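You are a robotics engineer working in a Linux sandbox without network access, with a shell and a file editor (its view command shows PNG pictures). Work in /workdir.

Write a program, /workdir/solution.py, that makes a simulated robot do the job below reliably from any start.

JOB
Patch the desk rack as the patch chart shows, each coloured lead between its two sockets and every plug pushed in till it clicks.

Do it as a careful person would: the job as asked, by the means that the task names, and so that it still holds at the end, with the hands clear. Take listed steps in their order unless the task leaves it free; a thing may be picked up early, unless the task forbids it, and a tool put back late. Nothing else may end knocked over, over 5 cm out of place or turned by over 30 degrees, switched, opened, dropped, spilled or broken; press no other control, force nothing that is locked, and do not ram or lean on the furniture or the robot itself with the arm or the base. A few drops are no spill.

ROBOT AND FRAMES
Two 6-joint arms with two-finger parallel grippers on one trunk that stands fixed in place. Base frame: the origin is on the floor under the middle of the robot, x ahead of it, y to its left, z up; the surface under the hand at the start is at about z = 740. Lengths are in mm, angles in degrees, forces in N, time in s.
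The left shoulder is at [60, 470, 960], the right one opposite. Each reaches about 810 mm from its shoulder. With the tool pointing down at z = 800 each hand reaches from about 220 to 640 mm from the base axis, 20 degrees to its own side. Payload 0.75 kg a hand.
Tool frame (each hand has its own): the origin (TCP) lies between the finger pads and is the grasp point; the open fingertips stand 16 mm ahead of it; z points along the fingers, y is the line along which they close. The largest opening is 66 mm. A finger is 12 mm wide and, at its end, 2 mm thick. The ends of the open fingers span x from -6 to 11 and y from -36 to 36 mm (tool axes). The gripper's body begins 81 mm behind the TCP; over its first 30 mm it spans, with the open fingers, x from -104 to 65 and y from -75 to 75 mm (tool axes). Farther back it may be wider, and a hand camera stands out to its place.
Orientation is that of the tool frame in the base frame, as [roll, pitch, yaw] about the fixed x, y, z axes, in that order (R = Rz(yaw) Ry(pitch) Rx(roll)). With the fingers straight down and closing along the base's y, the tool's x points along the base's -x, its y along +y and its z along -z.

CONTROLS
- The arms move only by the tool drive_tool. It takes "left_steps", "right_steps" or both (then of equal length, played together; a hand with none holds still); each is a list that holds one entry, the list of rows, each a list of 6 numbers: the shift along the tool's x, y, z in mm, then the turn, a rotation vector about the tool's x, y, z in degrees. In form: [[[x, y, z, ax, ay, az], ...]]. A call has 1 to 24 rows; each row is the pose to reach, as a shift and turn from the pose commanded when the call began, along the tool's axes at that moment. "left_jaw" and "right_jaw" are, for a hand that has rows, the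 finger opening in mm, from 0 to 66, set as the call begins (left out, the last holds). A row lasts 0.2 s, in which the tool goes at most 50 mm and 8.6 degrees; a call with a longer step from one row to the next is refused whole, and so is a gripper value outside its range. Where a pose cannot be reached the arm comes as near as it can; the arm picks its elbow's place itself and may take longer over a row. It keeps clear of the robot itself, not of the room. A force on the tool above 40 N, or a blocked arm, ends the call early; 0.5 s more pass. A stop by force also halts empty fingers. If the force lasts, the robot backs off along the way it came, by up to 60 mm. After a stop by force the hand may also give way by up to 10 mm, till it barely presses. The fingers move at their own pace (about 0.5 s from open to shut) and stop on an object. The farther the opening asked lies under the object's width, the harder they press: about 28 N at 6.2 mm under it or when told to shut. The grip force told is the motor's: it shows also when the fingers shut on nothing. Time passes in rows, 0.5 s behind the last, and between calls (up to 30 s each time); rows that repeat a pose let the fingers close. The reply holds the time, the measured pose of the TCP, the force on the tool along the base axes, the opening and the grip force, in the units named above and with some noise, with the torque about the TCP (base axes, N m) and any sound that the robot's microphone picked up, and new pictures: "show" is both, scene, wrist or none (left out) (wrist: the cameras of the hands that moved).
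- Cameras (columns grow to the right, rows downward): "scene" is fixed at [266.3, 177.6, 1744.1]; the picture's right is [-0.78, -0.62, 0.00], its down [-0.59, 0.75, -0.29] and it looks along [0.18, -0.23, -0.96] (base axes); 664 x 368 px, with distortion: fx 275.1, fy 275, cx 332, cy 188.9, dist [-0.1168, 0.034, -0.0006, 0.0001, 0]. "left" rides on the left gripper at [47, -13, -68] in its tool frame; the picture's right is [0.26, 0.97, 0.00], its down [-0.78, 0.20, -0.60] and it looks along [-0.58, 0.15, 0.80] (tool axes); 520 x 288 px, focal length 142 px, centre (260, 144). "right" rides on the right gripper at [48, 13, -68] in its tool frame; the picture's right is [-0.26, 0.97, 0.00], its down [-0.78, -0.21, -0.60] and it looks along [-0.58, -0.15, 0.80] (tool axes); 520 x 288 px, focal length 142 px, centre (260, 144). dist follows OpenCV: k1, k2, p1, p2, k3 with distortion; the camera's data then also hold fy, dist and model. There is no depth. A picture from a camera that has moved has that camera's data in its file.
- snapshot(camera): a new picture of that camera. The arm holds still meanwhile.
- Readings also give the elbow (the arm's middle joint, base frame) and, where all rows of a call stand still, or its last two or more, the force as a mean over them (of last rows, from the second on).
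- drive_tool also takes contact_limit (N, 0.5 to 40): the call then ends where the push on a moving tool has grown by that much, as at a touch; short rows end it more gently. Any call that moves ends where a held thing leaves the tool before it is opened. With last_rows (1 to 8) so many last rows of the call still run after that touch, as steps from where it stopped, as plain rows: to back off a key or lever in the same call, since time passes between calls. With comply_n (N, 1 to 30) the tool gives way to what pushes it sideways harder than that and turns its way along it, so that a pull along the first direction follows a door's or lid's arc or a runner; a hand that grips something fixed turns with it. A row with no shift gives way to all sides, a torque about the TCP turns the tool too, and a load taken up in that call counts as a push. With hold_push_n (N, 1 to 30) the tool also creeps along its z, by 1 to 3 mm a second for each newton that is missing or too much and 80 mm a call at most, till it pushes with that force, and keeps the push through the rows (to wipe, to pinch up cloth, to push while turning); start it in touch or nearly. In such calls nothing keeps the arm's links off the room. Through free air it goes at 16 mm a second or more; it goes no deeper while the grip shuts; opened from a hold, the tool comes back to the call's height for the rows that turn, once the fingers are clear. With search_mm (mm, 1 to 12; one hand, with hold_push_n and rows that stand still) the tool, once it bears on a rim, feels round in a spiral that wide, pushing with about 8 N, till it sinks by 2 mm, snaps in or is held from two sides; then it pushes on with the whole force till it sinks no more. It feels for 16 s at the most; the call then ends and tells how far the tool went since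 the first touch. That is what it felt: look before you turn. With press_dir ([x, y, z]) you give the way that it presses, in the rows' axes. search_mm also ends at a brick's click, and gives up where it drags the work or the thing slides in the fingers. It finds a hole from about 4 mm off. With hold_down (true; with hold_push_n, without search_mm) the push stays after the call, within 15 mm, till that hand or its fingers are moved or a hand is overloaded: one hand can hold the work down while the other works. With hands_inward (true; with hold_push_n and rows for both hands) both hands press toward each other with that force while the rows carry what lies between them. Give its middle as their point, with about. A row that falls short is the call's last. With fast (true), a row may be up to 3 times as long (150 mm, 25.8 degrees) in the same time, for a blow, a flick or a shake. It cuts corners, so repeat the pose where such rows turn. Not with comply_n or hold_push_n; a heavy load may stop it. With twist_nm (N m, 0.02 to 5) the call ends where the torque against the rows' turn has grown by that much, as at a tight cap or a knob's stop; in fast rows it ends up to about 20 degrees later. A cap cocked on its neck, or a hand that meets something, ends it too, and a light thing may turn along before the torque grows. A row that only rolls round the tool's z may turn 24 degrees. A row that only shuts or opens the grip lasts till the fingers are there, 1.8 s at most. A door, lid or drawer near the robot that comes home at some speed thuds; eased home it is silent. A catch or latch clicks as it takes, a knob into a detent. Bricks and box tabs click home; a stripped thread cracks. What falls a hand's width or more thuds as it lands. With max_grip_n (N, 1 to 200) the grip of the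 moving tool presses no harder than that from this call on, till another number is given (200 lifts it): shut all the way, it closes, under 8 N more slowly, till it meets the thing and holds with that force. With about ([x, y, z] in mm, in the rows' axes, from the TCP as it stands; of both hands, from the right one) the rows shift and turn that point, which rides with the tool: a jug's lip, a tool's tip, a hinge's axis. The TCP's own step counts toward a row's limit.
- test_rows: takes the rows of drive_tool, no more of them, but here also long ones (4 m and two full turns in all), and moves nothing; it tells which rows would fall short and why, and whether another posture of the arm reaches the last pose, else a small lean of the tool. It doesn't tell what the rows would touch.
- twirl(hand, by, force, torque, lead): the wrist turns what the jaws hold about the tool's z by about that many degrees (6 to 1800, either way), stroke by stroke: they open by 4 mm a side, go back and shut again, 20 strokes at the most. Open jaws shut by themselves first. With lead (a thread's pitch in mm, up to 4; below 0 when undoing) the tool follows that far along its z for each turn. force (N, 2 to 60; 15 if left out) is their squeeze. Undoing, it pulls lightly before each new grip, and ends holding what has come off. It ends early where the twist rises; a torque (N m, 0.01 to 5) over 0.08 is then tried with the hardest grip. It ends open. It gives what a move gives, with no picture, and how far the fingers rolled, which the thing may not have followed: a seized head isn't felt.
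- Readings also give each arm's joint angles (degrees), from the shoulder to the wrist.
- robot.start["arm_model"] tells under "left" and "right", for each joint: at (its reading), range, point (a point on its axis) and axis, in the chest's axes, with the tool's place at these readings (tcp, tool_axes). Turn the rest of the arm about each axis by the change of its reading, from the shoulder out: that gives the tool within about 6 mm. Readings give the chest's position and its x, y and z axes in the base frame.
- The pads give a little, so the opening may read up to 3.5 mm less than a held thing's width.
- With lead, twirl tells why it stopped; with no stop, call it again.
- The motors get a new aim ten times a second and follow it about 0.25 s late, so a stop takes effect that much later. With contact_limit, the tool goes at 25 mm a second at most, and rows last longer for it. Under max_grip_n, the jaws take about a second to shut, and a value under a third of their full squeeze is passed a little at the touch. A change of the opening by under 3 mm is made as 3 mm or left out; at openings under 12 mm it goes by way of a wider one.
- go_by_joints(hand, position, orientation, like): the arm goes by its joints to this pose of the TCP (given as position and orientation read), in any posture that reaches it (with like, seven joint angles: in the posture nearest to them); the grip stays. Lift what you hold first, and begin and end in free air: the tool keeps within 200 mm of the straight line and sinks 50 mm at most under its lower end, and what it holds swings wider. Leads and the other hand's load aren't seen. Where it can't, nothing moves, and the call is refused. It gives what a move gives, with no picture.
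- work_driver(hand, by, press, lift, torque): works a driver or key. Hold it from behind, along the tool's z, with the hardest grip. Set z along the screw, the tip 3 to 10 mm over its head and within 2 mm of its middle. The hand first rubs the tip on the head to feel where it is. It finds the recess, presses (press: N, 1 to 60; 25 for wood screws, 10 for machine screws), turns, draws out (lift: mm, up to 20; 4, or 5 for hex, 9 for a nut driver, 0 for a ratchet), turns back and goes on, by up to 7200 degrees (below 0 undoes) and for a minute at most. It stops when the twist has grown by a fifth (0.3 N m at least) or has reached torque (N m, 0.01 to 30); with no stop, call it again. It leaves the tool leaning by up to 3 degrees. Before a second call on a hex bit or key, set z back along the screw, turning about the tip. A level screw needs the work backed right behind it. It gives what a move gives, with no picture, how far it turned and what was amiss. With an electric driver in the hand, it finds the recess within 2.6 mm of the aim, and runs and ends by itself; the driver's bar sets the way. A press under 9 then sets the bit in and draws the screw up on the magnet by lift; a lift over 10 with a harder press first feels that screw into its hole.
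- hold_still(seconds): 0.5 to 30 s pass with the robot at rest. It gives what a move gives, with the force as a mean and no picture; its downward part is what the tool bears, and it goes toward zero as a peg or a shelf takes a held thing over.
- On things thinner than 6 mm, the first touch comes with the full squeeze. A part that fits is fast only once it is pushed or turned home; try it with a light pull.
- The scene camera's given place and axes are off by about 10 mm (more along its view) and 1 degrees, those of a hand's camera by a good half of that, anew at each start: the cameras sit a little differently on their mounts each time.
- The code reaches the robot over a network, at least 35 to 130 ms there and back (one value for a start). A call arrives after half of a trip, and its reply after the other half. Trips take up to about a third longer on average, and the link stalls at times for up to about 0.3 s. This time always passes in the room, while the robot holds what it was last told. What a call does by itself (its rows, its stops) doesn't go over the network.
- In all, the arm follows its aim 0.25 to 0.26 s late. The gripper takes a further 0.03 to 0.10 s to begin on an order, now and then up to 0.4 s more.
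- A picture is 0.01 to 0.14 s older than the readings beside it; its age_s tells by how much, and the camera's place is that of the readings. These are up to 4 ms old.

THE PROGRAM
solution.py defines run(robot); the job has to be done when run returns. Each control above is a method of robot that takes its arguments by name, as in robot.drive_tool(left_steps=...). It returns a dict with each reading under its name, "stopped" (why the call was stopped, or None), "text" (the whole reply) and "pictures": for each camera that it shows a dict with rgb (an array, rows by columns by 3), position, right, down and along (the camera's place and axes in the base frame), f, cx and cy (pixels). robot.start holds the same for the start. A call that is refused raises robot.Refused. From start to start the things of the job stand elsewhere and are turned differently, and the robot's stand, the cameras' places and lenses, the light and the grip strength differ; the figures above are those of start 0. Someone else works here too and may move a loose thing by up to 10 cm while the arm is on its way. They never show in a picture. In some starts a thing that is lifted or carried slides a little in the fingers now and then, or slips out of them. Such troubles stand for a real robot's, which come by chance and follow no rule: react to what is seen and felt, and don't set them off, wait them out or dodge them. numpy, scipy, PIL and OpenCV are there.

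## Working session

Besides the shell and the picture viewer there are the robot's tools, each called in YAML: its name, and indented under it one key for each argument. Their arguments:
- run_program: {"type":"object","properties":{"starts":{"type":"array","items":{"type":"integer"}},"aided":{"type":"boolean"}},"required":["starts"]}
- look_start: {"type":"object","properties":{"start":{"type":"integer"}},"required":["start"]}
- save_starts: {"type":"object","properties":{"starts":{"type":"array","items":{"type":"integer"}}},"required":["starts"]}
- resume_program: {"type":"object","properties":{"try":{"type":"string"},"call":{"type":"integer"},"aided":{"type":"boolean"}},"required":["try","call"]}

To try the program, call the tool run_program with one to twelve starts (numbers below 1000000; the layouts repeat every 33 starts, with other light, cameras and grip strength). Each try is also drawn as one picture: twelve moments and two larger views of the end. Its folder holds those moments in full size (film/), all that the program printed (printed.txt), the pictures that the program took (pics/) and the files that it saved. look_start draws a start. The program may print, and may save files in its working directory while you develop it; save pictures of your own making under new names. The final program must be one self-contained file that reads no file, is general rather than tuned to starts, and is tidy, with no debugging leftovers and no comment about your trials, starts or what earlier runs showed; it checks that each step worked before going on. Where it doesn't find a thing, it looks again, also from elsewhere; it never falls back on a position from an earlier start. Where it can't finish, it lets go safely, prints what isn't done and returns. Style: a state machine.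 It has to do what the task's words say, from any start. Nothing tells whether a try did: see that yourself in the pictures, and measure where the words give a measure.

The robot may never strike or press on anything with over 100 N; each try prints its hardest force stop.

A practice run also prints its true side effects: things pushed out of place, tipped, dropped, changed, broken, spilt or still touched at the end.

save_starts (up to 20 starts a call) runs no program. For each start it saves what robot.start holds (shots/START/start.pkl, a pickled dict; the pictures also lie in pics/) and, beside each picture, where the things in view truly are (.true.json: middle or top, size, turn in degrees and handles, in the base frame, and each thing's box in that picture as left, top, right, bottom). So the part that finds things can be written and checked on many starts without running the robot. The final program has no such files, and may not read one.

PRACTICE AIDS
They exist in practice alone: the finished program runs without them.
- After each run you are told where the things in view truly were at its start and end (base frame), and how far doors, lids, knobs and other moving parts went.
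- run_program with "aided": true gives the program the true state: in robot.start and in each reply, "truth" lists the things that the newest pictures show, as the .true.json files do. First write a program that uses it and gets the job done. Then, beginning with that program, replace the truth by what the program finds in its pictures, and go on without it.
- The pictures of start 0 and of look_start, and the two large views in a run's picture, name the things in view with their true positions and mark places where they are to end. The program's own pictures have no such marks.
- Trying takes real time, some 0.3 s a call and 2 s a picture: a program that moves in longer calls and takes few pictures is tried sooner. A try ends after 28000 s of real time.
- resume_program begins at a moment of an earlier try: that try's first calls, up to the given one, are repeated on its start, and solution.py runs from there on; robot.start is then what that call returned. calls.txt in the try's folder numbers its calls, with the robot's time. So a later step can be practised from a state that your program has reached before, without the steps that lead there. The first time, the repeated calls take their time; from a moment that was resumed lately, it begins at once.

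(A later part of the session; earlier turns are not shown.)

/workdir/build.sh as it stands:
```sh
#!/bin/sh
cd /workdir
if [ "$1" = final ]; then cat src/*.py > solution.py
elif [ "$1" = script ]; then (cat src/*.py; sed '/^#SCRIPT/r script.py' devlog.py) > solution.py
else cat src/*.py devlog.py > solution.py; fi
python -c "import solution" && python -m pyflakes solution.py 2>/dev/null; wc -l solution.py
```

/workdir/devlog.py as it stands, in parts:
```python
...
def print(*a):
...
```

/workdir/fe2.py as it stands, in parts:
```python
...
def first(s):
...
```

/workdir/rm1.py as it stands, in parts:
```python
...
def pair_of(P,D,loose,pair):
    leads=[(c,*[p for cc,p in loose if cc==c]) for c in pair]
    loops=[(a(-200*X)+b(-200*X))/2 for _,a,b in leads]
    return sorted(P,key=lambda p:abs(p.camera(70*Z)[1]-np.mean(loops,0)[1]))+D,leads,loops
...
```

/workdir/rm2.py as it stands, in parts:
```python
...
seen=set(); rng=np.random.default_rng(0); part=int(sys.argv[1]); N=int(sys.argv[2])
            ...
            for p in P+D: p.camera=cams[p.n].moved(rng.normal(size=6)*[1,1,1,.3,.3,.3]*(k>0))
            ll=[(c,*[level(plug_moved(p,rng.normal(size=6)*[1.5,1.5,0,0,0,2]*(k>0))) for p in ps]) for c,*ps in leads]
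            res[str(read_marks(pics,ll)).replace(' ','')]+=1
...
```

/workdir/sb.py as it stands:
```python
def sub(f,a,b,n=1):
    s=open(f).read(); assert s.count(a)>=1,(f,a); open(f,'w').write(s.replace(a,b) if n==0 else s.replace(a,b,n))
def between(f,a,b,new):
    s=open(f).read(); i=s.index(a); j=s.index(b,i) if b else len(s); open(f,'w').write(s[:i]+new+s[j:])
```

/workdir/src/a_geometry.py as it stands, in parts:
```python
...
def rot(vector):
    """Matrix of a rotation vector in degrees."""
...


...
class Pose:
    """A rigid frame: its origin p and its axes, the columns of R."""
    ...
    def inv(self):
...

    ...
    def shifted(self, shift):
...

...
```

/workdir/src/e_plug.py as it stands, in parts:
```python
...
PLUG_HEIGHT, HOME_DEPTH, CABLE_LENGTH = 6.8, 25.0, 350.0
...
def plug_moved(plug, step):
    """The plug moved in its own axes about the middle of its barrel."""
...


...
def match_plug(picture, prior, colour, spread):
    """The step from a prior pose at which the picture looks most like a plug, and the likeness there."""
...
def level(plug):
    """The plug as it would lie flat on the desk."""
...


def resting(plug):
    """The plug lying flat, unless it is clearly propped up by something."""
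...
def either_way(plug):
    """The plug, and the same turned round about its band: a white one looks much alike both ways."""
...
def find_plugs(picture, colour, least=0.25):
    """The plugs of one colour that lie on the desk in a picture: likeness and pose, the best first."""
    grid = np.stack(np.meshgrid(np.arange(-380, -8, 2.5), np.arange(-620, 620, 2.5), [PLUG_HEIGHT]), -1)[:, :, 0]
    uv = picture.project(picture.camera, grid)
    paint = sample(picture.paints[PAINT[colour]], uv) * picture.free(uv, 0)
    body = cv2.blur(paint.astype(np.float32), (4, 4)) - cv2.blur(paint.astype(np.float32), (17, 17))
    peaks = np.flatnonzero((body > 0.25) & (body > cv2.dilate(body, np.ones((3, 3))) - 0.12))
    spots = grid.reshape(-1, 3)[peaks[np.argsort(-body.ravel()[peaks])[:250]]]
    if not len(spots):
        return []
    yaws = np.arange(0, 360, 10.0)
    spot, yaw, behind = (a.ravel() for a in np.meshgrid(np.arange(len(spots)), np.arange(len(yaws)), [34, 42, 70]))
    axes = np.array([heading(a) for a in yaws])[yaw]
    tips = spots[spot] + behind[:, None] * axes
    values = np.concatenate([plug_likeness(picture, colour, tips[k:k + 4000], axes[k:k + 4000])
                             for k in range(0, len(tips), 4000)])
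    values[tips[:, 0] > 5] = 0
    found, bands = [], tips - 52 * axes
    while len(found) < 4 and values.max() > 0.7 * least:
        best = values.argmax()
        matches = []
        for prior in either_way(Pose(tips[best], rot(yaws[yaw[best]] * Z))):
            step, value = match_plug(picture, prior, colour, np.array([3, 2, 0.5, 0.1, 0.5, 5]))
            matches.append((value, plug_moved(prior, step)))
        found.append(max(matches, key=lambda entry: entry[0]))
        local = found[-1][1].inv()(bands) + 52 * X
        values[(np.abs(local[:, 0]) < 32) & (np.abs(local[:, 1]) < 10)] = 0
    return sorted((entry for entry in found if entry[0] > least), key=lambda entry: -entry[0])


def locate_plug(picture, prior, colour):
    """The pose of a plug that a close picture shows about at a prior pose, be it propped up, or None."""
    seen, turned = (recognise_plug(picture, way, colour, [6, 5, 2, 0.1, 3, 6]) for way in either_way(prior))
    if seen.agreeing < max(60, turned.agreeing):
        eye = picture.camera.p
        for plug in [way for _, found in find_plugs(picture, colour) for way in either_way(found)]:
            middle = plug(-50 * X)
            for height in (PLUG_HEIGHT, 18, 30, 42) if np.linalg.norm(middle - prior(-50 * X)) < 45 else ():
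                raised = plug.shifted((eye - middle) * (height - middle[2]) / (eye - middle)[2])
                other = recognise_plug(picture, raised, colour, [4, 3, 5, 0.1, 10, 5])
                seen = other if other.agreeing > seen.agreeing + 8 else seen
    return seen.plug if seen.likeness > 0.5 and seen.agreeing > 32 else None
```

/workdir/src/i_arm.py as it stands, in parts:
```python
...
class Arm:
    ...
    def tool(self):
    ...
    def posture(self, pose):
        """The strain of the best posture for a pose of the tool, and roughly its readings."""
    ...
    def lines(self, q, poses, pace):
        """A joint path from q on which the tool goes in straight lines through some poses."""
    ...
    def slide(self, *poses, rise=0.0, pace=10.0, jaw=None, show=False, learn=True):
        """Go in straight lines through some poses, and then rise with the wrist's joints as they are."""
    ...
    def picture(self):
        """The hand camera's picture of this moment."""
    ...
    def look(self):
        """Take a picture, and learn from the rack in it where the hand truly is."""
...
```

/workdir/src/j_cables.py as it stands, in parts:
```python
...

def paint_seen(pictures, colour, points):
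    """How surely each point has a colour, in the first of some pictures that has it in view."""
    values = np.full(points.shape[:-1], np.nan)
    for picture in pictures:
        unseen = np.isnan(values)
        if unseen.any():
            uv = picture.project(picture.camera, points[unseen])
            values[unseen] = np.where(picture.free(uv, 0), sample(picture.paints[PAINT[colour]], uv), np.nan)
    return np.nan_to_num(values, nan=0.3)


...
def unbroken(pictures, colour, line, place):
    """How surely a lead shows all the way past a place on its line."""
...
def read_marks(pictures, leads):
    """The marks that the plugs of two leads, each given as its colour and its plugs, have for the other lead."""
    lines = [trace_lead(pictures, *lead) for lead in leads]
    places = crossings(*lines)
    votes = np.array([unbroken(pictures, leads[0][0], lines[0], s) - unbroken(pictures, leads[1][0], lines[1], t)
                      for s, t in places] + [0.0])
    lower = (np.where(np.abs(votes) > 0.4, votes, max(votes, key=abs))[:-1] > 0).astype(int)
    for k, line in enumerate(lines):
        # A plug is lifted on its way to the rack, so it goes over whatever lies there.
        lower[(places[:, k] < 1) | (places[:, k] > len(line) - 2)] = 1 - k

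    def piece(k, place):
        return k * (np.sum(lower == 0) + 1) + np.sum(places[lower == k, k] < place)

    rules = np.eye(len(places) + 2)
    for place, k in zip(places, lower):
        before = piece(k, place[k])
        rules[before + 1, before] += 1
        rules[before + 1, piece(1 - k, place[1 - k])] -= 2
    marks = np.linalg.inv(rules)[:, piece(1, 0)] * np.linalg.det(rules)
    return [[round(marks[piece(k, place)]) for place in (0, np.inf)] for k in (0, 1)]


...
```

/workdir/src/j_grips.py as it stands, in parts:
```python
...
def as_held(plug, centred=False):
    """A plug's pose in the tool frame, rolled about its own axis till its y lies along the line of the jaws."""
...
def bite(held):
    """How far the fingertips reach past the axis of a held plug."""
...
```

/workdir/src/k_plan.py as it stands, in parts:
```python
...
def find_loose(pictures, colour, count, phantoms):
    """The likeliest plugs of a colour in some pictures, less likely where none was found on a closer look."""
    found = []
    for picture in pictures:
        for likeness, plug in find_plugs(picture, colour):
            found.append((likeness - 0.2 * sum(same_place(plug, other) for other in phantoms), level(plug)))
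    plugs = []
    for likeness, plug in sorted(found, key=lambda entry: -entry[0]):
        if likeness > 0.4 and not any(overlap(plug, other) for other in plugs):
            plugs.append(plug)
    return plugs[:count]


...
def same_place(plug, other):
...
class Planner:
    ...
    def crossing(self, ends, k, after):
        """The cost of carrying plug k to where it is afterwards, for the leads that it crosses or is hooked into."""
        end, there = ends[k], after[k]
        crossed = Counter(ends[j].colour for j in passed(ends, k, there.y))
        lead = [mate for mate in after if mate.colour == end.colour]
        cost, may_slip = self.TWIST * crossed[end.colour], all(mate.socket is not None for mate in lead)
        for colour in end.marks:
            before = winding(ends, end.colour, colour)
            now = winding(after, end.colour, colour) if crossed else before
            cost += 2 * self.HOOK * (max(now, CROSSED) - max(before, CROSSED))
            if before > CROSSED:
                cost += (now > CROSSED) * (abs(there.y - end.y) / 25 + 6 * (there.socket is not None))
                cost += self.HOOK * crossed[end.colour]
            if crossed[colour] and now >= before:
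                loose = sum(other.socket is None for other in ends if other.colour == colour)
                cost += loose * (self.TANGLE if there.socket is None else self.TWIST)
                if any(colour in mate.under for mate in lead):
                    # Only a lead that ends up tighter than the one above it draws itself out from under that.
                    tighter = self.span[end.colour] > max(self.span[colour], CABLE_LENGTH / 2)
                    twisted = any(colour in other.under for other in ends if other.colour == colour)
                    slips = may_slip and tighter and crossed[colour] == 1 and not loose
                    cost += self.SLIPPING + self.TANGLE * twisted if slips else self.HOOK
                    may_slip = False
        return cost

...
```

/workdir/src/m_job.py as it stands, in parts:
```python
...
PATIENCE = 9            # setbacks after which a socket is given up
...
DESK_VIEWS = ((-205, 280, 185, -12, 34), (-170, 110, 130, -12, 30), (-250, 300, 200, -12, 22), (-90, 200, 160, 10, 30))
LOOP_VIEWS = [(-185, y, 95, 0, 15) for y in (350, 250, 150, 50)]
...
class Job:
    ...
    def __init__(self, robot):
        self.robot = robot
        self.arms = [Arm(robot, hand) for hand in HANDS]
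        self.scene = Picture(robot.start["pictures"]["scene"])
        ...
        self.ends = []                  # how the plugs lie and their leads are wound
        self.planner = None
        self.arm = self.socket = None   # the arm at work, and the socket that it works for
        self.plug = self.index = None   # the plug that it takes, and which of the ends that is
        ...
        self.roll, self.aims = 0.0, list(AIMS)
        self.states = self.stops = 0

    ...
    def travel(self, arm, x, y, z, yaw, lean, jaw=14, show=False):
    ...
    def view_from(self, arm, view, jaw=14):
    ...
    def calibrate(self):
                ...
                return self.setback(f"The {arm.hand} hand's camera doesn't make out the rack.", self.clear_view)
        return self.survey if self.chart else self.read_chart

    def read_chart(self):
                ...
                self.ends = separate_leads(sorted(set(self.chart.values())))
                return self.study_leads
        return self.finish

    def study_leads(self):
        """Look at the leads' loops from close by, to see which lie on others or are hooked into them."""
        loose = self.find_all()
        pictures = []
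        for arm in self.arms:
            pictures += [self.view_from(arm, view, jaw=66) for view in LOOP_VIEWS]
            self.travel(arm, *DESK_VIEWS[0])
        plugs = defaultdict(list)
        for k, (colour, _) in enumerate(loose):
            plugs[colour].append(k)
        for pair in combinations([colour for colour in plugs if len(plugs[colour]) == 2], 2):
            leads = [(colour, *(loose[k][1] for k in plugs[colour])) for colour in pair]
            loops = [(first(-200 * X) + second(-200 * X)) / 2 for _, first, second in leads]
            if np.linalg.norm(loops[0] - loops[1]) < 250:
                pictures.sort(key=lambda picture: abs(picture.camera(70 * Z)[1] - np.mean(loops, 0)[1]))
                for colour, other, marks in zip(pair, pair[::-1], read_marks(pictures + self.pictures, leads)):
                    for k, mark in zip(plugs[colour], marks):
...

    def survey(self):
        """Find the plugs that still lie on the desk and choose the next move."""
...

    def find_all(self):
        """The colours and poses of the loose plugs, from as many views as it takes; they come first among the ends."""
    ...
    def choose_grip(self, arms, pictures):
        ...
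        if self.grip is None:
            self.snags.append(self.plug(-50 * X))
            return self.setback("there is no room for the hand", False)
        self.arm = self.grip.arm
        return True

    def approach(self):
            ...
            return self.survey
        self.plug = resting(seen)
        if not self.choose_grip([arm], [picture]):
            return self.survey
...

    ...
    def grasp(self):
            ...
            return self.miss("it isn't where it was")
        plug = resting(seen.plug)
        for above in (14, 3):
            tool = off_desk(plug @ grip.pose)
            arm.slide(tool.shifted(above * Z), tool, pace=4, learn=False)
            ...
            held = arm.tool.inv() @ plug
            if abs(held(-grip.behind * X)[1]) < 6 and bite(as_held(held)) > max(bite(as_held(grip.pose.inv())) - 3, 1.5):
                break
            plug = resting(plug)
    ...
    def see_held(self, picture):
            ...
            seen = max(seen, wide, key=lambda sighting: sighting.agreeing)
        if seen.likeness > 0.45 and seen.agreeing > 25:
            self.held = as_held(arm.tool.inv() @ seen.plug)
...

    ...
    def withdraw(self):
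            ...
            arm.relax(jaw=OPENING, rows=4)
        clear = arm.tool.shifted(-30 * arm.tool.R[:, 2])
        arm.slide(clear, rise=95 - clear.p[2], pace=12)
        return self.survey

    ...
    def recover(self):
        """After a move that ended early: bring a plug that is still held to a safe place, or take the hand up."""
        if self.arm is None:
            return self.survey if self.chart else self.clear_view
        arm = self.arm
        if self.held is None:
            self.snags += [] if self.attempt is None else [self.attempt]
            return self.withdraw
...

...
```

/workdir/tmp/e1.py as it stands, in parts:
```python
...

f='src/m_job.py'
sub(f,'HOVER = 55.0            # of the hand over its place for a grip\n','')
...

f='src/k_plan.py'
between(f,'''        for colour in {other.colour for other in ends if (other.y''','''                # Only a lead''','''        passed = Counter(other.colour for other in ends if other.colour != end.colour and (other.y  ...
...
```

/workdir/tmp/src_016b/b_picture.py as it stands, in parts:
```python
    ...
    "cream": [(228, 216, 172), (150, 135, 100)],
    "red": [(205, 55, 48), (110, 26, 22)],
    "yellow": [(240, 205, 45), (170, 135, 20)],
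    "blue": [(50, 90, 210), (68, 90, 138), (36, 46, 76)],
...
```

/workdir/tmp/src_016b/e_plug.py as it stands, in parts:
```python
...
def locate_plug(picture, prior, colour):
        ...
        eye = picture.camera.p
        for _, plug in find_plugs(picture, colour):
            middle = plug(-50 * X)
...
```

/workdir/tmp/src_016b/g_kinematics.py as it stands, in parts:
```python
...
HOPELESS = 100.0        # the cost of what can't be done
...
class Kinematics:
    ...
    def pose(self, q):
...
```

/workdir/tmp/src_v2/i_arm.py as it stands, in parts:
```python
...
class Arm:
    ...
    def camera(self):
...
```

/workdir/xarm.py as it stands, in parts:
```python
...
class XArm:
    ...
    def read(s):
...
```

```bash
cd /workdir && python - <<'E'
from sb import *
f='src/b_picture.py'
sub(f,'"red": [(205, 55, 48), (110','"red": [(205, 55, 48), (198, 74, 60), (110')
sub(f,'"yellow": [(240, 205, 45), (170','"yellow": [(240, 205, 45), (218, 194, 70), (170')
E
n=$(grep -n "out of reach" runs/020_start49/dev.txt | head -1 | cut -d: -f1); sed -n "$((n-14)),$((n+14))p" runs/020_start49/dev.txt | cut -c1-420; grep -c "out of reach" runs/0{17,18,19,20,21}*/dev.txt | grep -v ":0"; sed -n 40,110p src/g_kinematics.py
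```

```text
  see 65 (60, 0.49) red like 0.96 51 tip [-77.72 373.4    8.88] ax [22.6  -1.04] inhand [11.05 -3.23 78.13] [-1.81 31.18] w 66.0
  see 65 (60, 0.49) red like 0.56 47 tip [-183.48  329.03    1.  ] ax [-158.    -1.4] inhand [-92.04   0.64  27.39] [   1.2  -151.26] w 66.0
  see 65 (60, 0.49) red like 0.96 55 tip [-77.76 373.42   8.84] ax [22.54 -1.87] inhand [11.   -3.25 78.15] [-1.76 32.01] w 66.0
  see 65 (60, 0.49) red like 0.96 56 tip [-77.81 373.51   8.94] ax [22.6  -2.18] inhand [11.05 -3.36 78.06] [-1.82 32.32] w 66.0
  see 65 (60, 0.49) red like 0.94 56 tip [-77.61 376.12  27.18] ax [24.    8.06] inhand [21.18 -5.56 62.83] [-3.1  22.03] w 66.0
  see 65 (60, 0.49) red like 0.91 51 tip [-77.55 375.02  19.33] ax [23.51  4.8 ] inhand [16.94 -4.59 69.45] [-2.66 25.32] w 66.0
  see 65 (60, 0.49) red like 0.70 51 tip [-183.97  328.8    -0.05] ax [-158.36    0.75] inhand [-93.03   0.67  28.03] [   0.86 -149.1 ] w 66.0
  see 65 (60, 0.49) red like 0.69 48 tip [-183.59  328.8     0.5 ] ax [-157.97   -0.78] inhand [-92.45   0.81  27.74] [   1.24 -150.64] w 66.0
  see 65 (60, 0.49) red like 0.65 47 tip [-182.87  329.11    0.19] ax [-157.59   -4.21] inhand [-91.93   0.78  28.39] [   1.57 -154.08] w 66.0
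  see 65 (60, 0.49) red like 0.67 29 tip [-178.68  339.53   53.65] ax [-164.78   32.32] inhand [-58.46  -6.99 -14.06] [  -4.3  -115.35] w 66.0
417.0 DRAG left red->1 cost 6.50 obs 6.40 behind 42 spot None at [-77.72 373.4 ] yaw 23
  cable_grip (array([-188.31,  333.25,   14.76]), np.float64(7.597061871658324))
  way_out [-23.29 -86.93   0.  ]
435.0 WITHDRAW 
  INTERRUPTED out of reach
  FAIL withdraw ended early: out of reach
437.6 RECOVER 
437.6 WITHDRAW 
  INTERRUPTED out of reach
  FAIL withdraw ended early: out of reach
438.4 RECOVER 
438.4 WITHDRAW 
  INTERRUPTED out of reach
  FAIL withdraw ended early: out of reach
439.2 RECOVER 
439.2 WITHDRAW 
  INTERRUPTED out of reach
  FAIL withdraw ended early: out of reach
440.1 RECOVER 
runs/020_start49/dev.txt:586
        points = np.array([0 * Z, 0 * Z, elbow, wrist, wrist, wrist]) @ self.mirror + self.shoulder
        return Pose(points[-1] + self.palm * tool[:, 2], tool), axes, points

    def pose(self, q):
        return self.chain(q)[0]

    def jacobian(self, q, point=None):
        """Shift (mm) of a point on the tool and turn (degrees) for each degree of each joint."""
        pose, axes, points = self.chain(q)
        lever = (pose.p if point is None else point) - points
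        return np.vstack([np.radians(np.cross(axes, lever)).T, axes.T])

    def solve(self, pose, bent=1):
        """Joint angles for a pose with the wrist bent to the given side, or None if it is out of reach."""
        wrist = self.mirror @ (pose.p - self.palm * pose.R[:, 2] - self.shoulder)
        span = np.linalg.norm(wrist)
        if span >= self.upper + self.fore:
            return None
        at_shoulder = np.degrees(np.arccos((self.upper ** 2 + span ** 2 - self.fore ** 2) / (2 * self.upper * span)))
        bend = np.degrees(np.arccos((span ** 2 - self.upper ** 2 - self.fore ** 2) / (2 * self.upper * self.fore)))
        q = np.array([np.degrees(np.arctan2(-wrist[1], wrist[0])),
                      np.degrees(np.arccos(wrist[2] / span)) - at_shoulder - self.crook, bend + self.crook, 0, 0, 0])
        fore = rot(-q[0] * Z) @ rot((q[1] + q[2] - 90) * Y)
        rest = fore.T @ self.mirror @ pose.R @ self.mirror @ FLANGE.T
        q[3] = -np.degrees(np.arctan2(bent * rest[1, 0], -bent * rest[2, 0]))
        q[4] = bent * np.degrees(np.arccos(np.clip(rest[0, 0], -1, 1)))
        last = (rot(-q[3] * X) @ rot(q[4] * Y)).T @ rest
        q[5] = -np.degrees(np.arctan2(last[2, 1], last[1, 1]))
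        return q

    def strain(self, q):
        """How ill a posture suits fine work: a stretched elbow, a straight or twisted wrist, a joint near its stop,
        a hand against the trunk."""
        bend, twist = q[2] - self.crook, q[3] + q[5]
        x, _, z = (self.pose(q)(GRIPPER_REAR) - self.shoulder).T
        beyond = max(17 - bend, *(self.low + 8 - q), *(q - self.high + 8), -290 - twist, twist + 20,
                     *np.minimum(144 - x, -95 - z))
        if beyond > 0:
            return HOPELESS + beyond
        return (max(40 - bend, 0) / 16) ** 2 + (max(22 - abs(q[4]), 0) / 14) ** 2 + (q[3] / 130) ** 4

    def least_step(self, q, point, step, weight):
        """The smallest change of the joints that about gives a weighted step of the tool at a point."""
        jacobian = self.jacobian(q, point) * weight[:, None]
        return np.linalg.solve(jacobian.T @ jacobian + np.eye(6), jacobian.T @ (step * weight))

    def follow(self, pose, q):
        """Joint angles near q for a pose; close to the straight wrist, it gives up a little orientation."""
        start, q = np.array(q, float), np.array(q, float)
        weight = np.array([1, 1, 1, 2, 2, 2.0])
        for _ in range(12):
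            jacobian = self.jacobian(q) * weight[:, None]
            error = pose.minus(self.pose(q)) * weight
            step = np.linalg.solve(jacobian.T @ jacobian + 2e-3 * np.eye(6), jacobian.T @ error + 2e-3 * (start - q))
            q = np.clip(q + step * min(1.0, 20.0 / (np.abs(step).max() + 1e-9)), self.low + 3, self.high - 3)
            if np.abs(step).max() < 0.005:
                break
        return q

    def place(self, point, q):
        """Joint angles that bring the TCP to a point with the wrist's angles as in q."""
        q = np.array(q, float)
        for _ in range(12):
            jacobian = self.jacobian(q)[:3, :3]
            step = np.linalg.solve(jacobian.T @ jacobian + 0.05 * np.eye(3), jacobian.T @ (point - self.pose(q).p))
            q[:3] += step * min(1.0, 15.0 / (np.abs(step).max() + 1e-9))
            q[2] = max(q[2], self.crook + 8)
            if np.abs(step).max() < 0.005:
                break
        return q
```

```bash
cd /workdir && cat > um.py <<'E'
"""unexpected moves of leads that weren't handled"""
import re,glob,sys,numpy as np
from itertools import permutations
for d in sorted(sum((glob.glob('runs/%s_*'%r) for r in sys.argv[1:]),[])):
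    prev=None; handled=''; out=[]; t=0
    for l in open(d+'/dev.txt'):
        m=re.match(r'([\d.]+) (\w+) ?(\w+)? ?(\w)?',l)
        if m:
            t=m[1]
            if m[2] in('GRASP','DRAG'): handled+=m[4]
        if l.startswith('  loose'):
            cur={}
            for c,x,y,a in re.findall(r'(\w)\((-?\d+),(-?\d+),(-?\d+)\)',l):
                a=np.radians(int(a)); cur.setdefault(c,[]).append(np.array([int(x)-55*np.cos(a),int(y)-55*np.sin(a)]))
            for c in cur:
                if prev and c not in handled and len(prev.get(c,[]))==len(cur[c]):
                    ds=min(([np.linalg.norm(a-b) for a,b in zip(prev[c],p)] for p in permutations(cur[c])),key=sum)
                    if max(ds)>30: out.append('%s:%s%s by %s'%(t.split('.')[0],c,[round(x) for x in ds],handled or '-'))
            prev=cur; handled=''
    if out: print(d[5:],'; '.join(out[:8]))
E
python um.py 018 019 020 021
```

```text
018_start13 319:g[25, 64] by b; 391:g[19, 42] by b
018_start4 696:y[44] by r
019_start14 299:w[51] by b
020_start19 577:w[26, 38] by b
020_start35 358:w[38, 15] by b
020_start49 144:r[57, 2] by y; 188:r[105, 10] by y; 226:y[22, 113] by r; 271:r[91, 9] by y; 310:y[14, 87] by r; 400:r[87, 7] by y
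020_start50 396:w[95, 66] by b
020_start51 247:r[1, 37] by w; 352:r[42] by w
021_start49 153:r[44, 2] by y
```

```bash
cd /workdir && python - <<'E'
from sb import *
f='src/m_job.py'
between(f,'''    def study_leads(self):''','''    def survey(self):''','''    def study_leads(self):
        """Look at the leads' loops from close by, to see which lie on others or are hooked into them."""
        self.studies += 1
        pictures = []
        for arm in self.arms:
            pictures += [self.view_from(arm, view, jaw=66) for view in LOOP_VIEWS]
            self.travel(arm, *DESK_VIEWS[0])
        for leads in self.unread:
            middle = sum(loop_of(lead)[1] for lead in leads) / 2
            pictures.sort(key=lambda picture: abs(picture.camera(70 * Z)[1] - middle))
            for lead, other, marks in zip(leads, leads[::-1], read_marks(pictures + self.pictures, leads)):
                for end, mark in zip((end for end in self.ends if end.colour == lead.colour), marks):
                    end.marks[other.colour] = mark
        return self.survey

''')
sub(f,'''        loose = self.find_all()
        step =''','''        before = self.ends
        loose = self.find_all()
        self.unread = close_pairs(loose, stirred(before, self.ends) - {self.handled})
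        self.handled = None
        if self.unread and self.studies < 4:
            return self.study_leads
        step =''')
sub(f,'''                return self.study_leads
        return self.finish''','''                return self.survey
        return self.finish''')
sub(f,'''        self.planner = None
''','''        self.unread = []                # pairs of leads of which it isn't known how they are wound
        self.handled = None             # the lead that a hand has worked on since the latest survey
        self.planner = None
''')
sub(f,"self.states = self.stops = 0","self.states = self.stops = self.studies = 0")
sub(f,'''        self.plug = resting(seen)
''','''        self.plug, self.handled = resting(seen), self.colour
''')
sub(f,'''            self.snags.append(self.plug(-50 * X))
''','''            self.snags.append(self.plug(-50 * X))
            self.phantoms.append((self.colour, self.plug))
''')
sub(f,'''            if abs(held(-grip.behind * X)[1]) < 6 and bite(as_held(held)) > max(bite(as_held(grip.pose.inv())) - 3, 1.5):
''','''            if abs(held(-grip.behind * X)[1]) < 6 and bite(as_held(held)) > enough:
''')
sub(f,'''        plug = resting(seen.plug)
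        for above''','''        plug = resting(seen.plug)
        enough = max(bite(as_held(grip.pose.inv())) - 3 - 0.7 * self.setbacks[self.socket], 1.0)
        for above''')
sub(f,"if seen.likeness > 0.45 and seen.agreeing > 25:","if seen.likeness > 0.45 and seen.agreeing > 31:")
sub(f,'''        clear = arm.tool.shifted(-30 * arm.tool.R[:, 2])
        arm.slide(clear, rise''','''        ways = (-arm.tool.R[:, 2], Z, Z + X / 2)[min(self.stops // 2, 2):]
        clear = min((arm.tool.shifted(30 * way) for way in ways), key=lambda pose: arm.posture(pose)[0] >= HOPELESS)
        arm.slide(clear, rise''')
sub(f,'''        if self.arm is None:
            return self.survey if self.chart else self.clear_view
        arm = self.arm
        if self.held is None:
''','''        if self.setbacks[None] > 2 * PATIENCE:
            return None
        if self.arm is None or self.stops > 7:
            return self.survey if self.chart else self.clear_view
        arm = self.arm
        if self.held is None:
''')
f='src/j_cables.py'
sub(f,'''def paint_seen''','''Lead = namedtuple("Lead", "colour first second")       # one that lies on the desk, with the poses of its plugs


def loop_of(lead):
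    """About where a lead's loop lies."""
    return (lead.first(-200 * X) + lead.second(-200 * X)) / 2


def close_pairs(loose, colours):
    """The pairs of wholly loose leads, at least one of these colours, whose loops lie close together."""
    plugs = defaultdict(list)
    for colour, plug in loose:
        plugs[colour].append(plug)
    leads = [Lead(colour, *plugs[colour]) for colour in plugs if len(plugs[colour]) == 2]
    return [(a, b) for a, b in combinations(leads, 2)
            if {a.colour, b.colour} & colours and np.linalg.norm(loop_of(a) - loop_of(b)) < 250]


def paint_seen''')
sub(f,'''    """The marks that the plugs of two leads, each given as its colour and its plugs, have for the other lead."""''','''    """The marks that the plugs of two leads have for the other lead."""''')
sub(f,"unbroken(pictures, leads[0][0], lines[0], s) - unbroken(pictures, leads[1][0], lines[1], t)","unbroken(pictures, leads[0].colour, lines[0], s) - unbroken(pictures, leads[1].colour, lines[1], t)")
open(f,'a').write('''

def stirred(before, after):
    """The leads that have a plug far from where any of theirs was before."""
    return {new.colour for new in after if all(abs(new.y - old.y) > 40 for old in before if old.colour == new.colour)}
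''')
f='src/e_plug.py'
between(f,'''        best = values.argmax()
        matches = []''','''def locate_plug''','''        best = values.argmax()
        matches = []
        for prior in either_way(Pose(tips[best], rot(yaws[yaw[best]] * Z))):
            step, value = match_plug(picture, prior, colour, np.array([3, 2, 0.5, 0.1, 0.5, 5]))
            matches.append((value, plug_moved(prior, step)))
        found += matches
        local = max(matches, key=lambda entry: entry[0])[1].inv()(bands) + 52 * X
        values[(np.abs(local[:, 0]) < 32) & (np.abs(local[:, 1]) < 10)] = 0
        values[best] = 0
    return sorted((entry for entry in found if entry[0] > least), key=lambda entry: -entry[0])


''')
sub(f,"while len(found) < 4 and","while len(found) < 8 and")
sub(f,"for plug in [way for _, found in find_plugs(picture, colour) for way in either_way(found)]:","for _, plug in find_plugs(picture, colour):")
sub(f,'''    """The plugs of one colour that lie on the desk in a picture: likeness and pose, the best first."""''','''    """What looks like a plug of one colour on the desk in a picture, either way round: likeness and pose."""''')
sub(f,"    return sorted((entry for entry in found if entry[0] > least), key=lambda entry: -entry[0])","    return [entry for entry in found if entry[0] > least]")
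f='src/k_plan.py'
sub(f,'''    """The likeliest plugs of a colour in some pictures, less likely where none was found on a closer look."""''','''    """The likeliest plugs of a colour in some pictures; one that points away or has led nowhere is less likely."""''')
sub(f,'''            found.append((likeness - 0.2 * sum(same_place(plug, other) for other in phantoms), level(plug)))
''','''            doubt = 0.08 * max(-plug.R[0, 0], 0) + 0.2 * sum(same_place(plug, other) for other in phantoms)
            found.append((likeness - doubt, level(plug)))
''')
sub(f,'''        cost, may_slip = self.TWIST * crossed[end.colour], all(mate.socket is not None for mate in lead)
''','''        may_slip = all(mate.socket is not None for mate in lead)
        cost = crossed[end.colour] * (self.TANGLE if self.span[end.colour] > CABLE_LENGTH / 2 else self.TWIST)
''')
sub(f,'''                    slips = may_slip and tighter and crossed[colour] == 1 and not loose
                    cost += self.SLIPPING + self.TANGLE * twisted if slips else self.HOOK
''','''                    slips = may_slip and tighter and crossed[colour] == 1 and not loose
                    cost += self.SLIPPING + 0.6 * self.HOOK * twisted if slips else self.HOOK
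''')
sub('rm1.py',"leads=[(c,*[p for cc,p in loose if cc==c]) for c in pair]","leads=[Lead(c,*[p for cc,p in loose if cc==c]) for c in pair]")
sub('rm2.py',"ll=[(c,*","ll=[Lead(c,*")
E
cat fe2.py; sed -n 1,20p src/a_geometry.py
```

```text
"""offline plans: fe2.py starts [v] ; uses study pictures of run 17 where there are some"""
from sv import *
import os
st=pickle.load(open('shots/0/start.pkl','rb')); ORG=pickle.load(open('tmp/ORG.pkl','rb'))
A=[Arm(FakeRobot(st),h) for h in HANDS]
chart={1: "red", 2: "red", 3: "yellow", 4: "yellow", 5: "blue", 9: "blue", 6: "white", 10: "white",7: "green", 11: "green"}
def wind(ends): return ' '.join('%s%s=%d'%(a[0],b[0],winding(ends,a,b)) for a,b in combinations(sorted({e.colour for e in ends}),2) if winding(ends,a,b)>1)
def first(s):
    fs=sorted(glob.glob('runs/0*_start%d/log.pkl'%s))[::-1]
    for f in fs:
        L=pickle.load(open(f,'rb'))
        if any(e['kind']=='loose' for e in L): return L
for s in eval('['+sys.argv[1]+']'):
    L=first(s); K=looks(L); loose,views=loose_of(L); o=K[views[0]]['origin']
    for a in A: a.errors=Errors(a.kinematics,o,15)
    PL=Planner(A,chart); D=[pic_of(K[n]) for n in views]
    seen=[End(c,float(p(-55*X)[1]),float(27*abs(p.R[1,0])),[least_costs(plug_grips(a,D,c,p,{},[])) for a in A],None,None) for c,p in loose]
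    ends=followed(separate_leads(sorted(LEAD_COLOURS)),seen)
    P=[pic_of(e) for e in L if e['kind']=='look' and e['state'] in ('study','study_leads') and e['rep'][e['h']+'_gripper_width']>60]
    if P:
        plugs=defaultdict(list)
        for k,(c,_) in enumerate(loose): plugs[c].append(k)
        for pair in combinations([c for c in plugs if len(plugs[c])==2],2):
            leads=[(c,*(loose[k][1] for k in plugs[c])) for c in pair]
            loops=[(a(-200*X)+b(-200*X))/2 for _,a,b in leads]
            if np.linalg.norm(loops[0]-loops[1])<250:
                P.sort(key=lambda p:abs(p.camera(70*Z)[1]-np.mean(loops,0)[1]))
                for c,other,marks in zip(pair,pair[::-1],read_marks(P+D,leads)):
                    for k,m in zip(plugs[c],marks): ends[k].marks[other]=m
    ends=ends[:len(loose)]
    print(s,'o%.0f,%.0f'%tuple(o[:2]),'[%s]'%wind(ends),end=' '); T=[]
    for it in range(26):
        W=[s for s in chart if all(e.socket!=s for e in ends)]
        if not W: break
        t=time.time(); r=PL.first_step(ends,W); T.append(time.time()-t)
        if r is None: break
        k,so,spot=r; e=ends[k]
        if len(sys.argv)>2: print('\n   [%s] %.1f'%(wind(ends),PL.plan.cost),' '.join('%s%d%s'%(ends[k].colour[0],k,'>%d'%so if sp is None else '~%.0f'%sp) for k,so,sp in PL.plan.moves),end=' || ')
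        c,ends=PL.shift(ends,k,float(SOCKETS[so,1]) if spot is None else spot,so if spot is None else None)
        if spot is not None: PL.parked[e.colour].append(spot)
        print('%s%.0f%s%s'%(e.colour[0],e.y,'>%d'%so if spot is None else '~%.0f'%spot,'(%.0f)'%c if c>2.5 else ''),end=' ',flush=True)
    print('[%s] | %.0fs max %.0f'%(wind(ends),sum(T),max(T)))
from collections import Counter, defaultdict, namedtuple
from functools import lru_cache
from itertools import combinations, product
from math import copysign, exp

import cv2
import numpy as np
from scipy.optimize import least_squares, linear_sum_assignment
from scipy.spatial.transform import Rotation

X, Y, Z = np.eye(3)
HANDS = ("left", "right")


# ---------------------------------------------------------------- geometry

def rot(vector):
    """Matrix of a rotation vector in degrees."""
    return cv2.Rodrigues(np.radians(np.asarray(vector, float)))[0]
```

```bash
cd /workdir && sed -i 's/leads=\[(c,\*(loose/leads=[Lead(c,*(loose/' fe2.py && export OMP_NUM_THREADS=1; (timeout 550 python fe2.py "25,19,13,14,5,26,44,8" > tmp/o0 2>&1 &  timeout 550 python fe2.py "49,22,28,15,27,31,29,4" > tmp/o1 2>&1; wait); cat tmp/o0 tmp/o1
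```

```text
25 o545,44 [ry=3] w1~-55 w53>6 b-159>5(3) b-128>9 y299~365(3) r179>1 y365~415 y253~366 r136>2 y366>3 y354>4 w-55~-105 g-310>11 g-250>7 w-105>10 [bg=2 bw=2 gw=2] | 71s max 21
19 o567,43 [] y288~416 y244~366 r183>1 r138>2 b-146~-121 y366>3 y354>4 b-121~14(6) b14>5(3) b-128>9 w-65~-105 w-11>6 g-264>11 g-212>7(4) w-105>10 [bg=2 bw=2 gw=2] | 22s max 7
13 o575,5 [bg=3] y343~432 y287~366 b-103~-43 g-239~-101 r170>1 r132>2 w67~155 w16~105 b-156>9 b-43>5 g-286>11 w105~-30 w-30~-55 w155>6 w-55>10 y366>3 y354>4 g-132>7 [bg=2 bw=2 gw=2] | 119s max 26
14 o559,-20 [] w33>6 b-76>5 b-121>9 y339~432 y290~366 r168>1 r132>2 g-276>11 w-19~-105(13) g-225>7 w-105>10 y366>3 y354>4 [bg=2 bw=2 gw=2] | 13s max 6
5 o527,-19 [] w27~-55 w80>6 b-112>5 b-128>9 y280~416 y228~366 r193>1 r137>2 y366>3 y354>4 w-55~-105 g-288>11 g-234>7 w-105>10 [bg=2 bw=2 gw=2] | 16s max 5
26 o561,-9 [] y310~415 y261~365 r127>1 r132>2 y365>3 y354>4 w-12~-55 w41>6 b-155>9 b-106>5 g-265>11 w-55~-105 g-219>7 w-105>10 [bg=2 bw=2 gw=2] | 14s max 5
44 o552,-7 [] y353~415 y307~365 r126>1 r132>2 y365>3 y354>4 w10>6 b-151>9(3) b-116>5 g-271>11 w-60~-105 g-218>7 w-105>10 [bg=2 bw=2 gw=2] | 16s max 6
8 o532,23 [ry=3] w10~-55 w61>6 b-78>5 g-257~-281 g-206~-231 b-126>9 y293~365(3) r174>1 y365~415 y248~366 r132>2 y366>3 y354>4 w-55~-105 g-281>11 g-231>7 w-105>10 [bg=2 bw=2 gw=2] | 95s max 23
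49 o550,3 [ry=3] y305~365 r191>1 y365~415 y252~366 r145>2 w1~-55 y366>3 y354>4 w49>6 b-136>9 b-94>5 w-55>10 g-309>11 g-370>7(3) [bg=2 bw=2 gw=2] | 53s max 19
22 o553,2 [bg=3] g-310~-370 b-172~-318 g-370~-430 g-263~-373 b-318>9 b-116>5 y289~416 y244~366 r161>1 r132>2 w-19>6 w-68>10 g-373>11 g-430>7(3) y366>3 y354>4 [bg=2 bw=2 gw=2] | 58s max 19
28 o574,0 [bg=3] y282~416 y235~366 r168>1 r132>2 w-6~-55 g-250~-146 w46>6 b-182>9 b-116>5 y366>3 y354>4 w-55>10 g-300>11 g-146>7(8) [bg=2 bw=2 gw=2] | 78s max 21
15 o511,-125 [rw=3] w-54~-114 r69~-57 w-114~-143 w-2~-93 y314~432 y266~366 r-57~33 r120>2 r66>1 w-93~155 w-115~105 b-163~-54 b-215>9 b-54>5 g-287~-255 g-338>11 g-255>7 w105>6 w155>10(3) y366>3 y354>4 [bg=2 bw=2 gw=2] | 134s max 33
27 o570,-26 [bw=3] b-139~-199 y328~416 y278~366 r130>1 r132>2 w-23~-122 w25>6 b-199>9 b-91>5 g-283~-255 g-332>11 g-255>7 w-122>10 y366>3 y354>4 [bg=2 bw=2 gw=2] | 123s max 28
31 o535,-31 [] b-149>9 b-106>5 y294~416 y241~366 r164>1 r132>2 w-47~-105 w-6>6 g-292>11 g-244>7 w-105>10 y366>3 y354>4 [bg=2 bw=2 gw=2] | 14s max 7
29 o554,-14 [] y312~416 y262~366 r121>2 r69>1 w-22~-55 w27>6 b-169>9 b-117>5 y366>3 y354>4 w-55~-105 g-306>11 g-250>7 w-105>10 [bg=2 bw=2 gw=2] | 17s max 6
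4 o546,-15 [ry=3] y262~147 
```

```bash
cd /workdir && ./build.sh && python -c "
import ast;ast.parse(open('solution.py').read())"
```

```text
2476 solution.py
```

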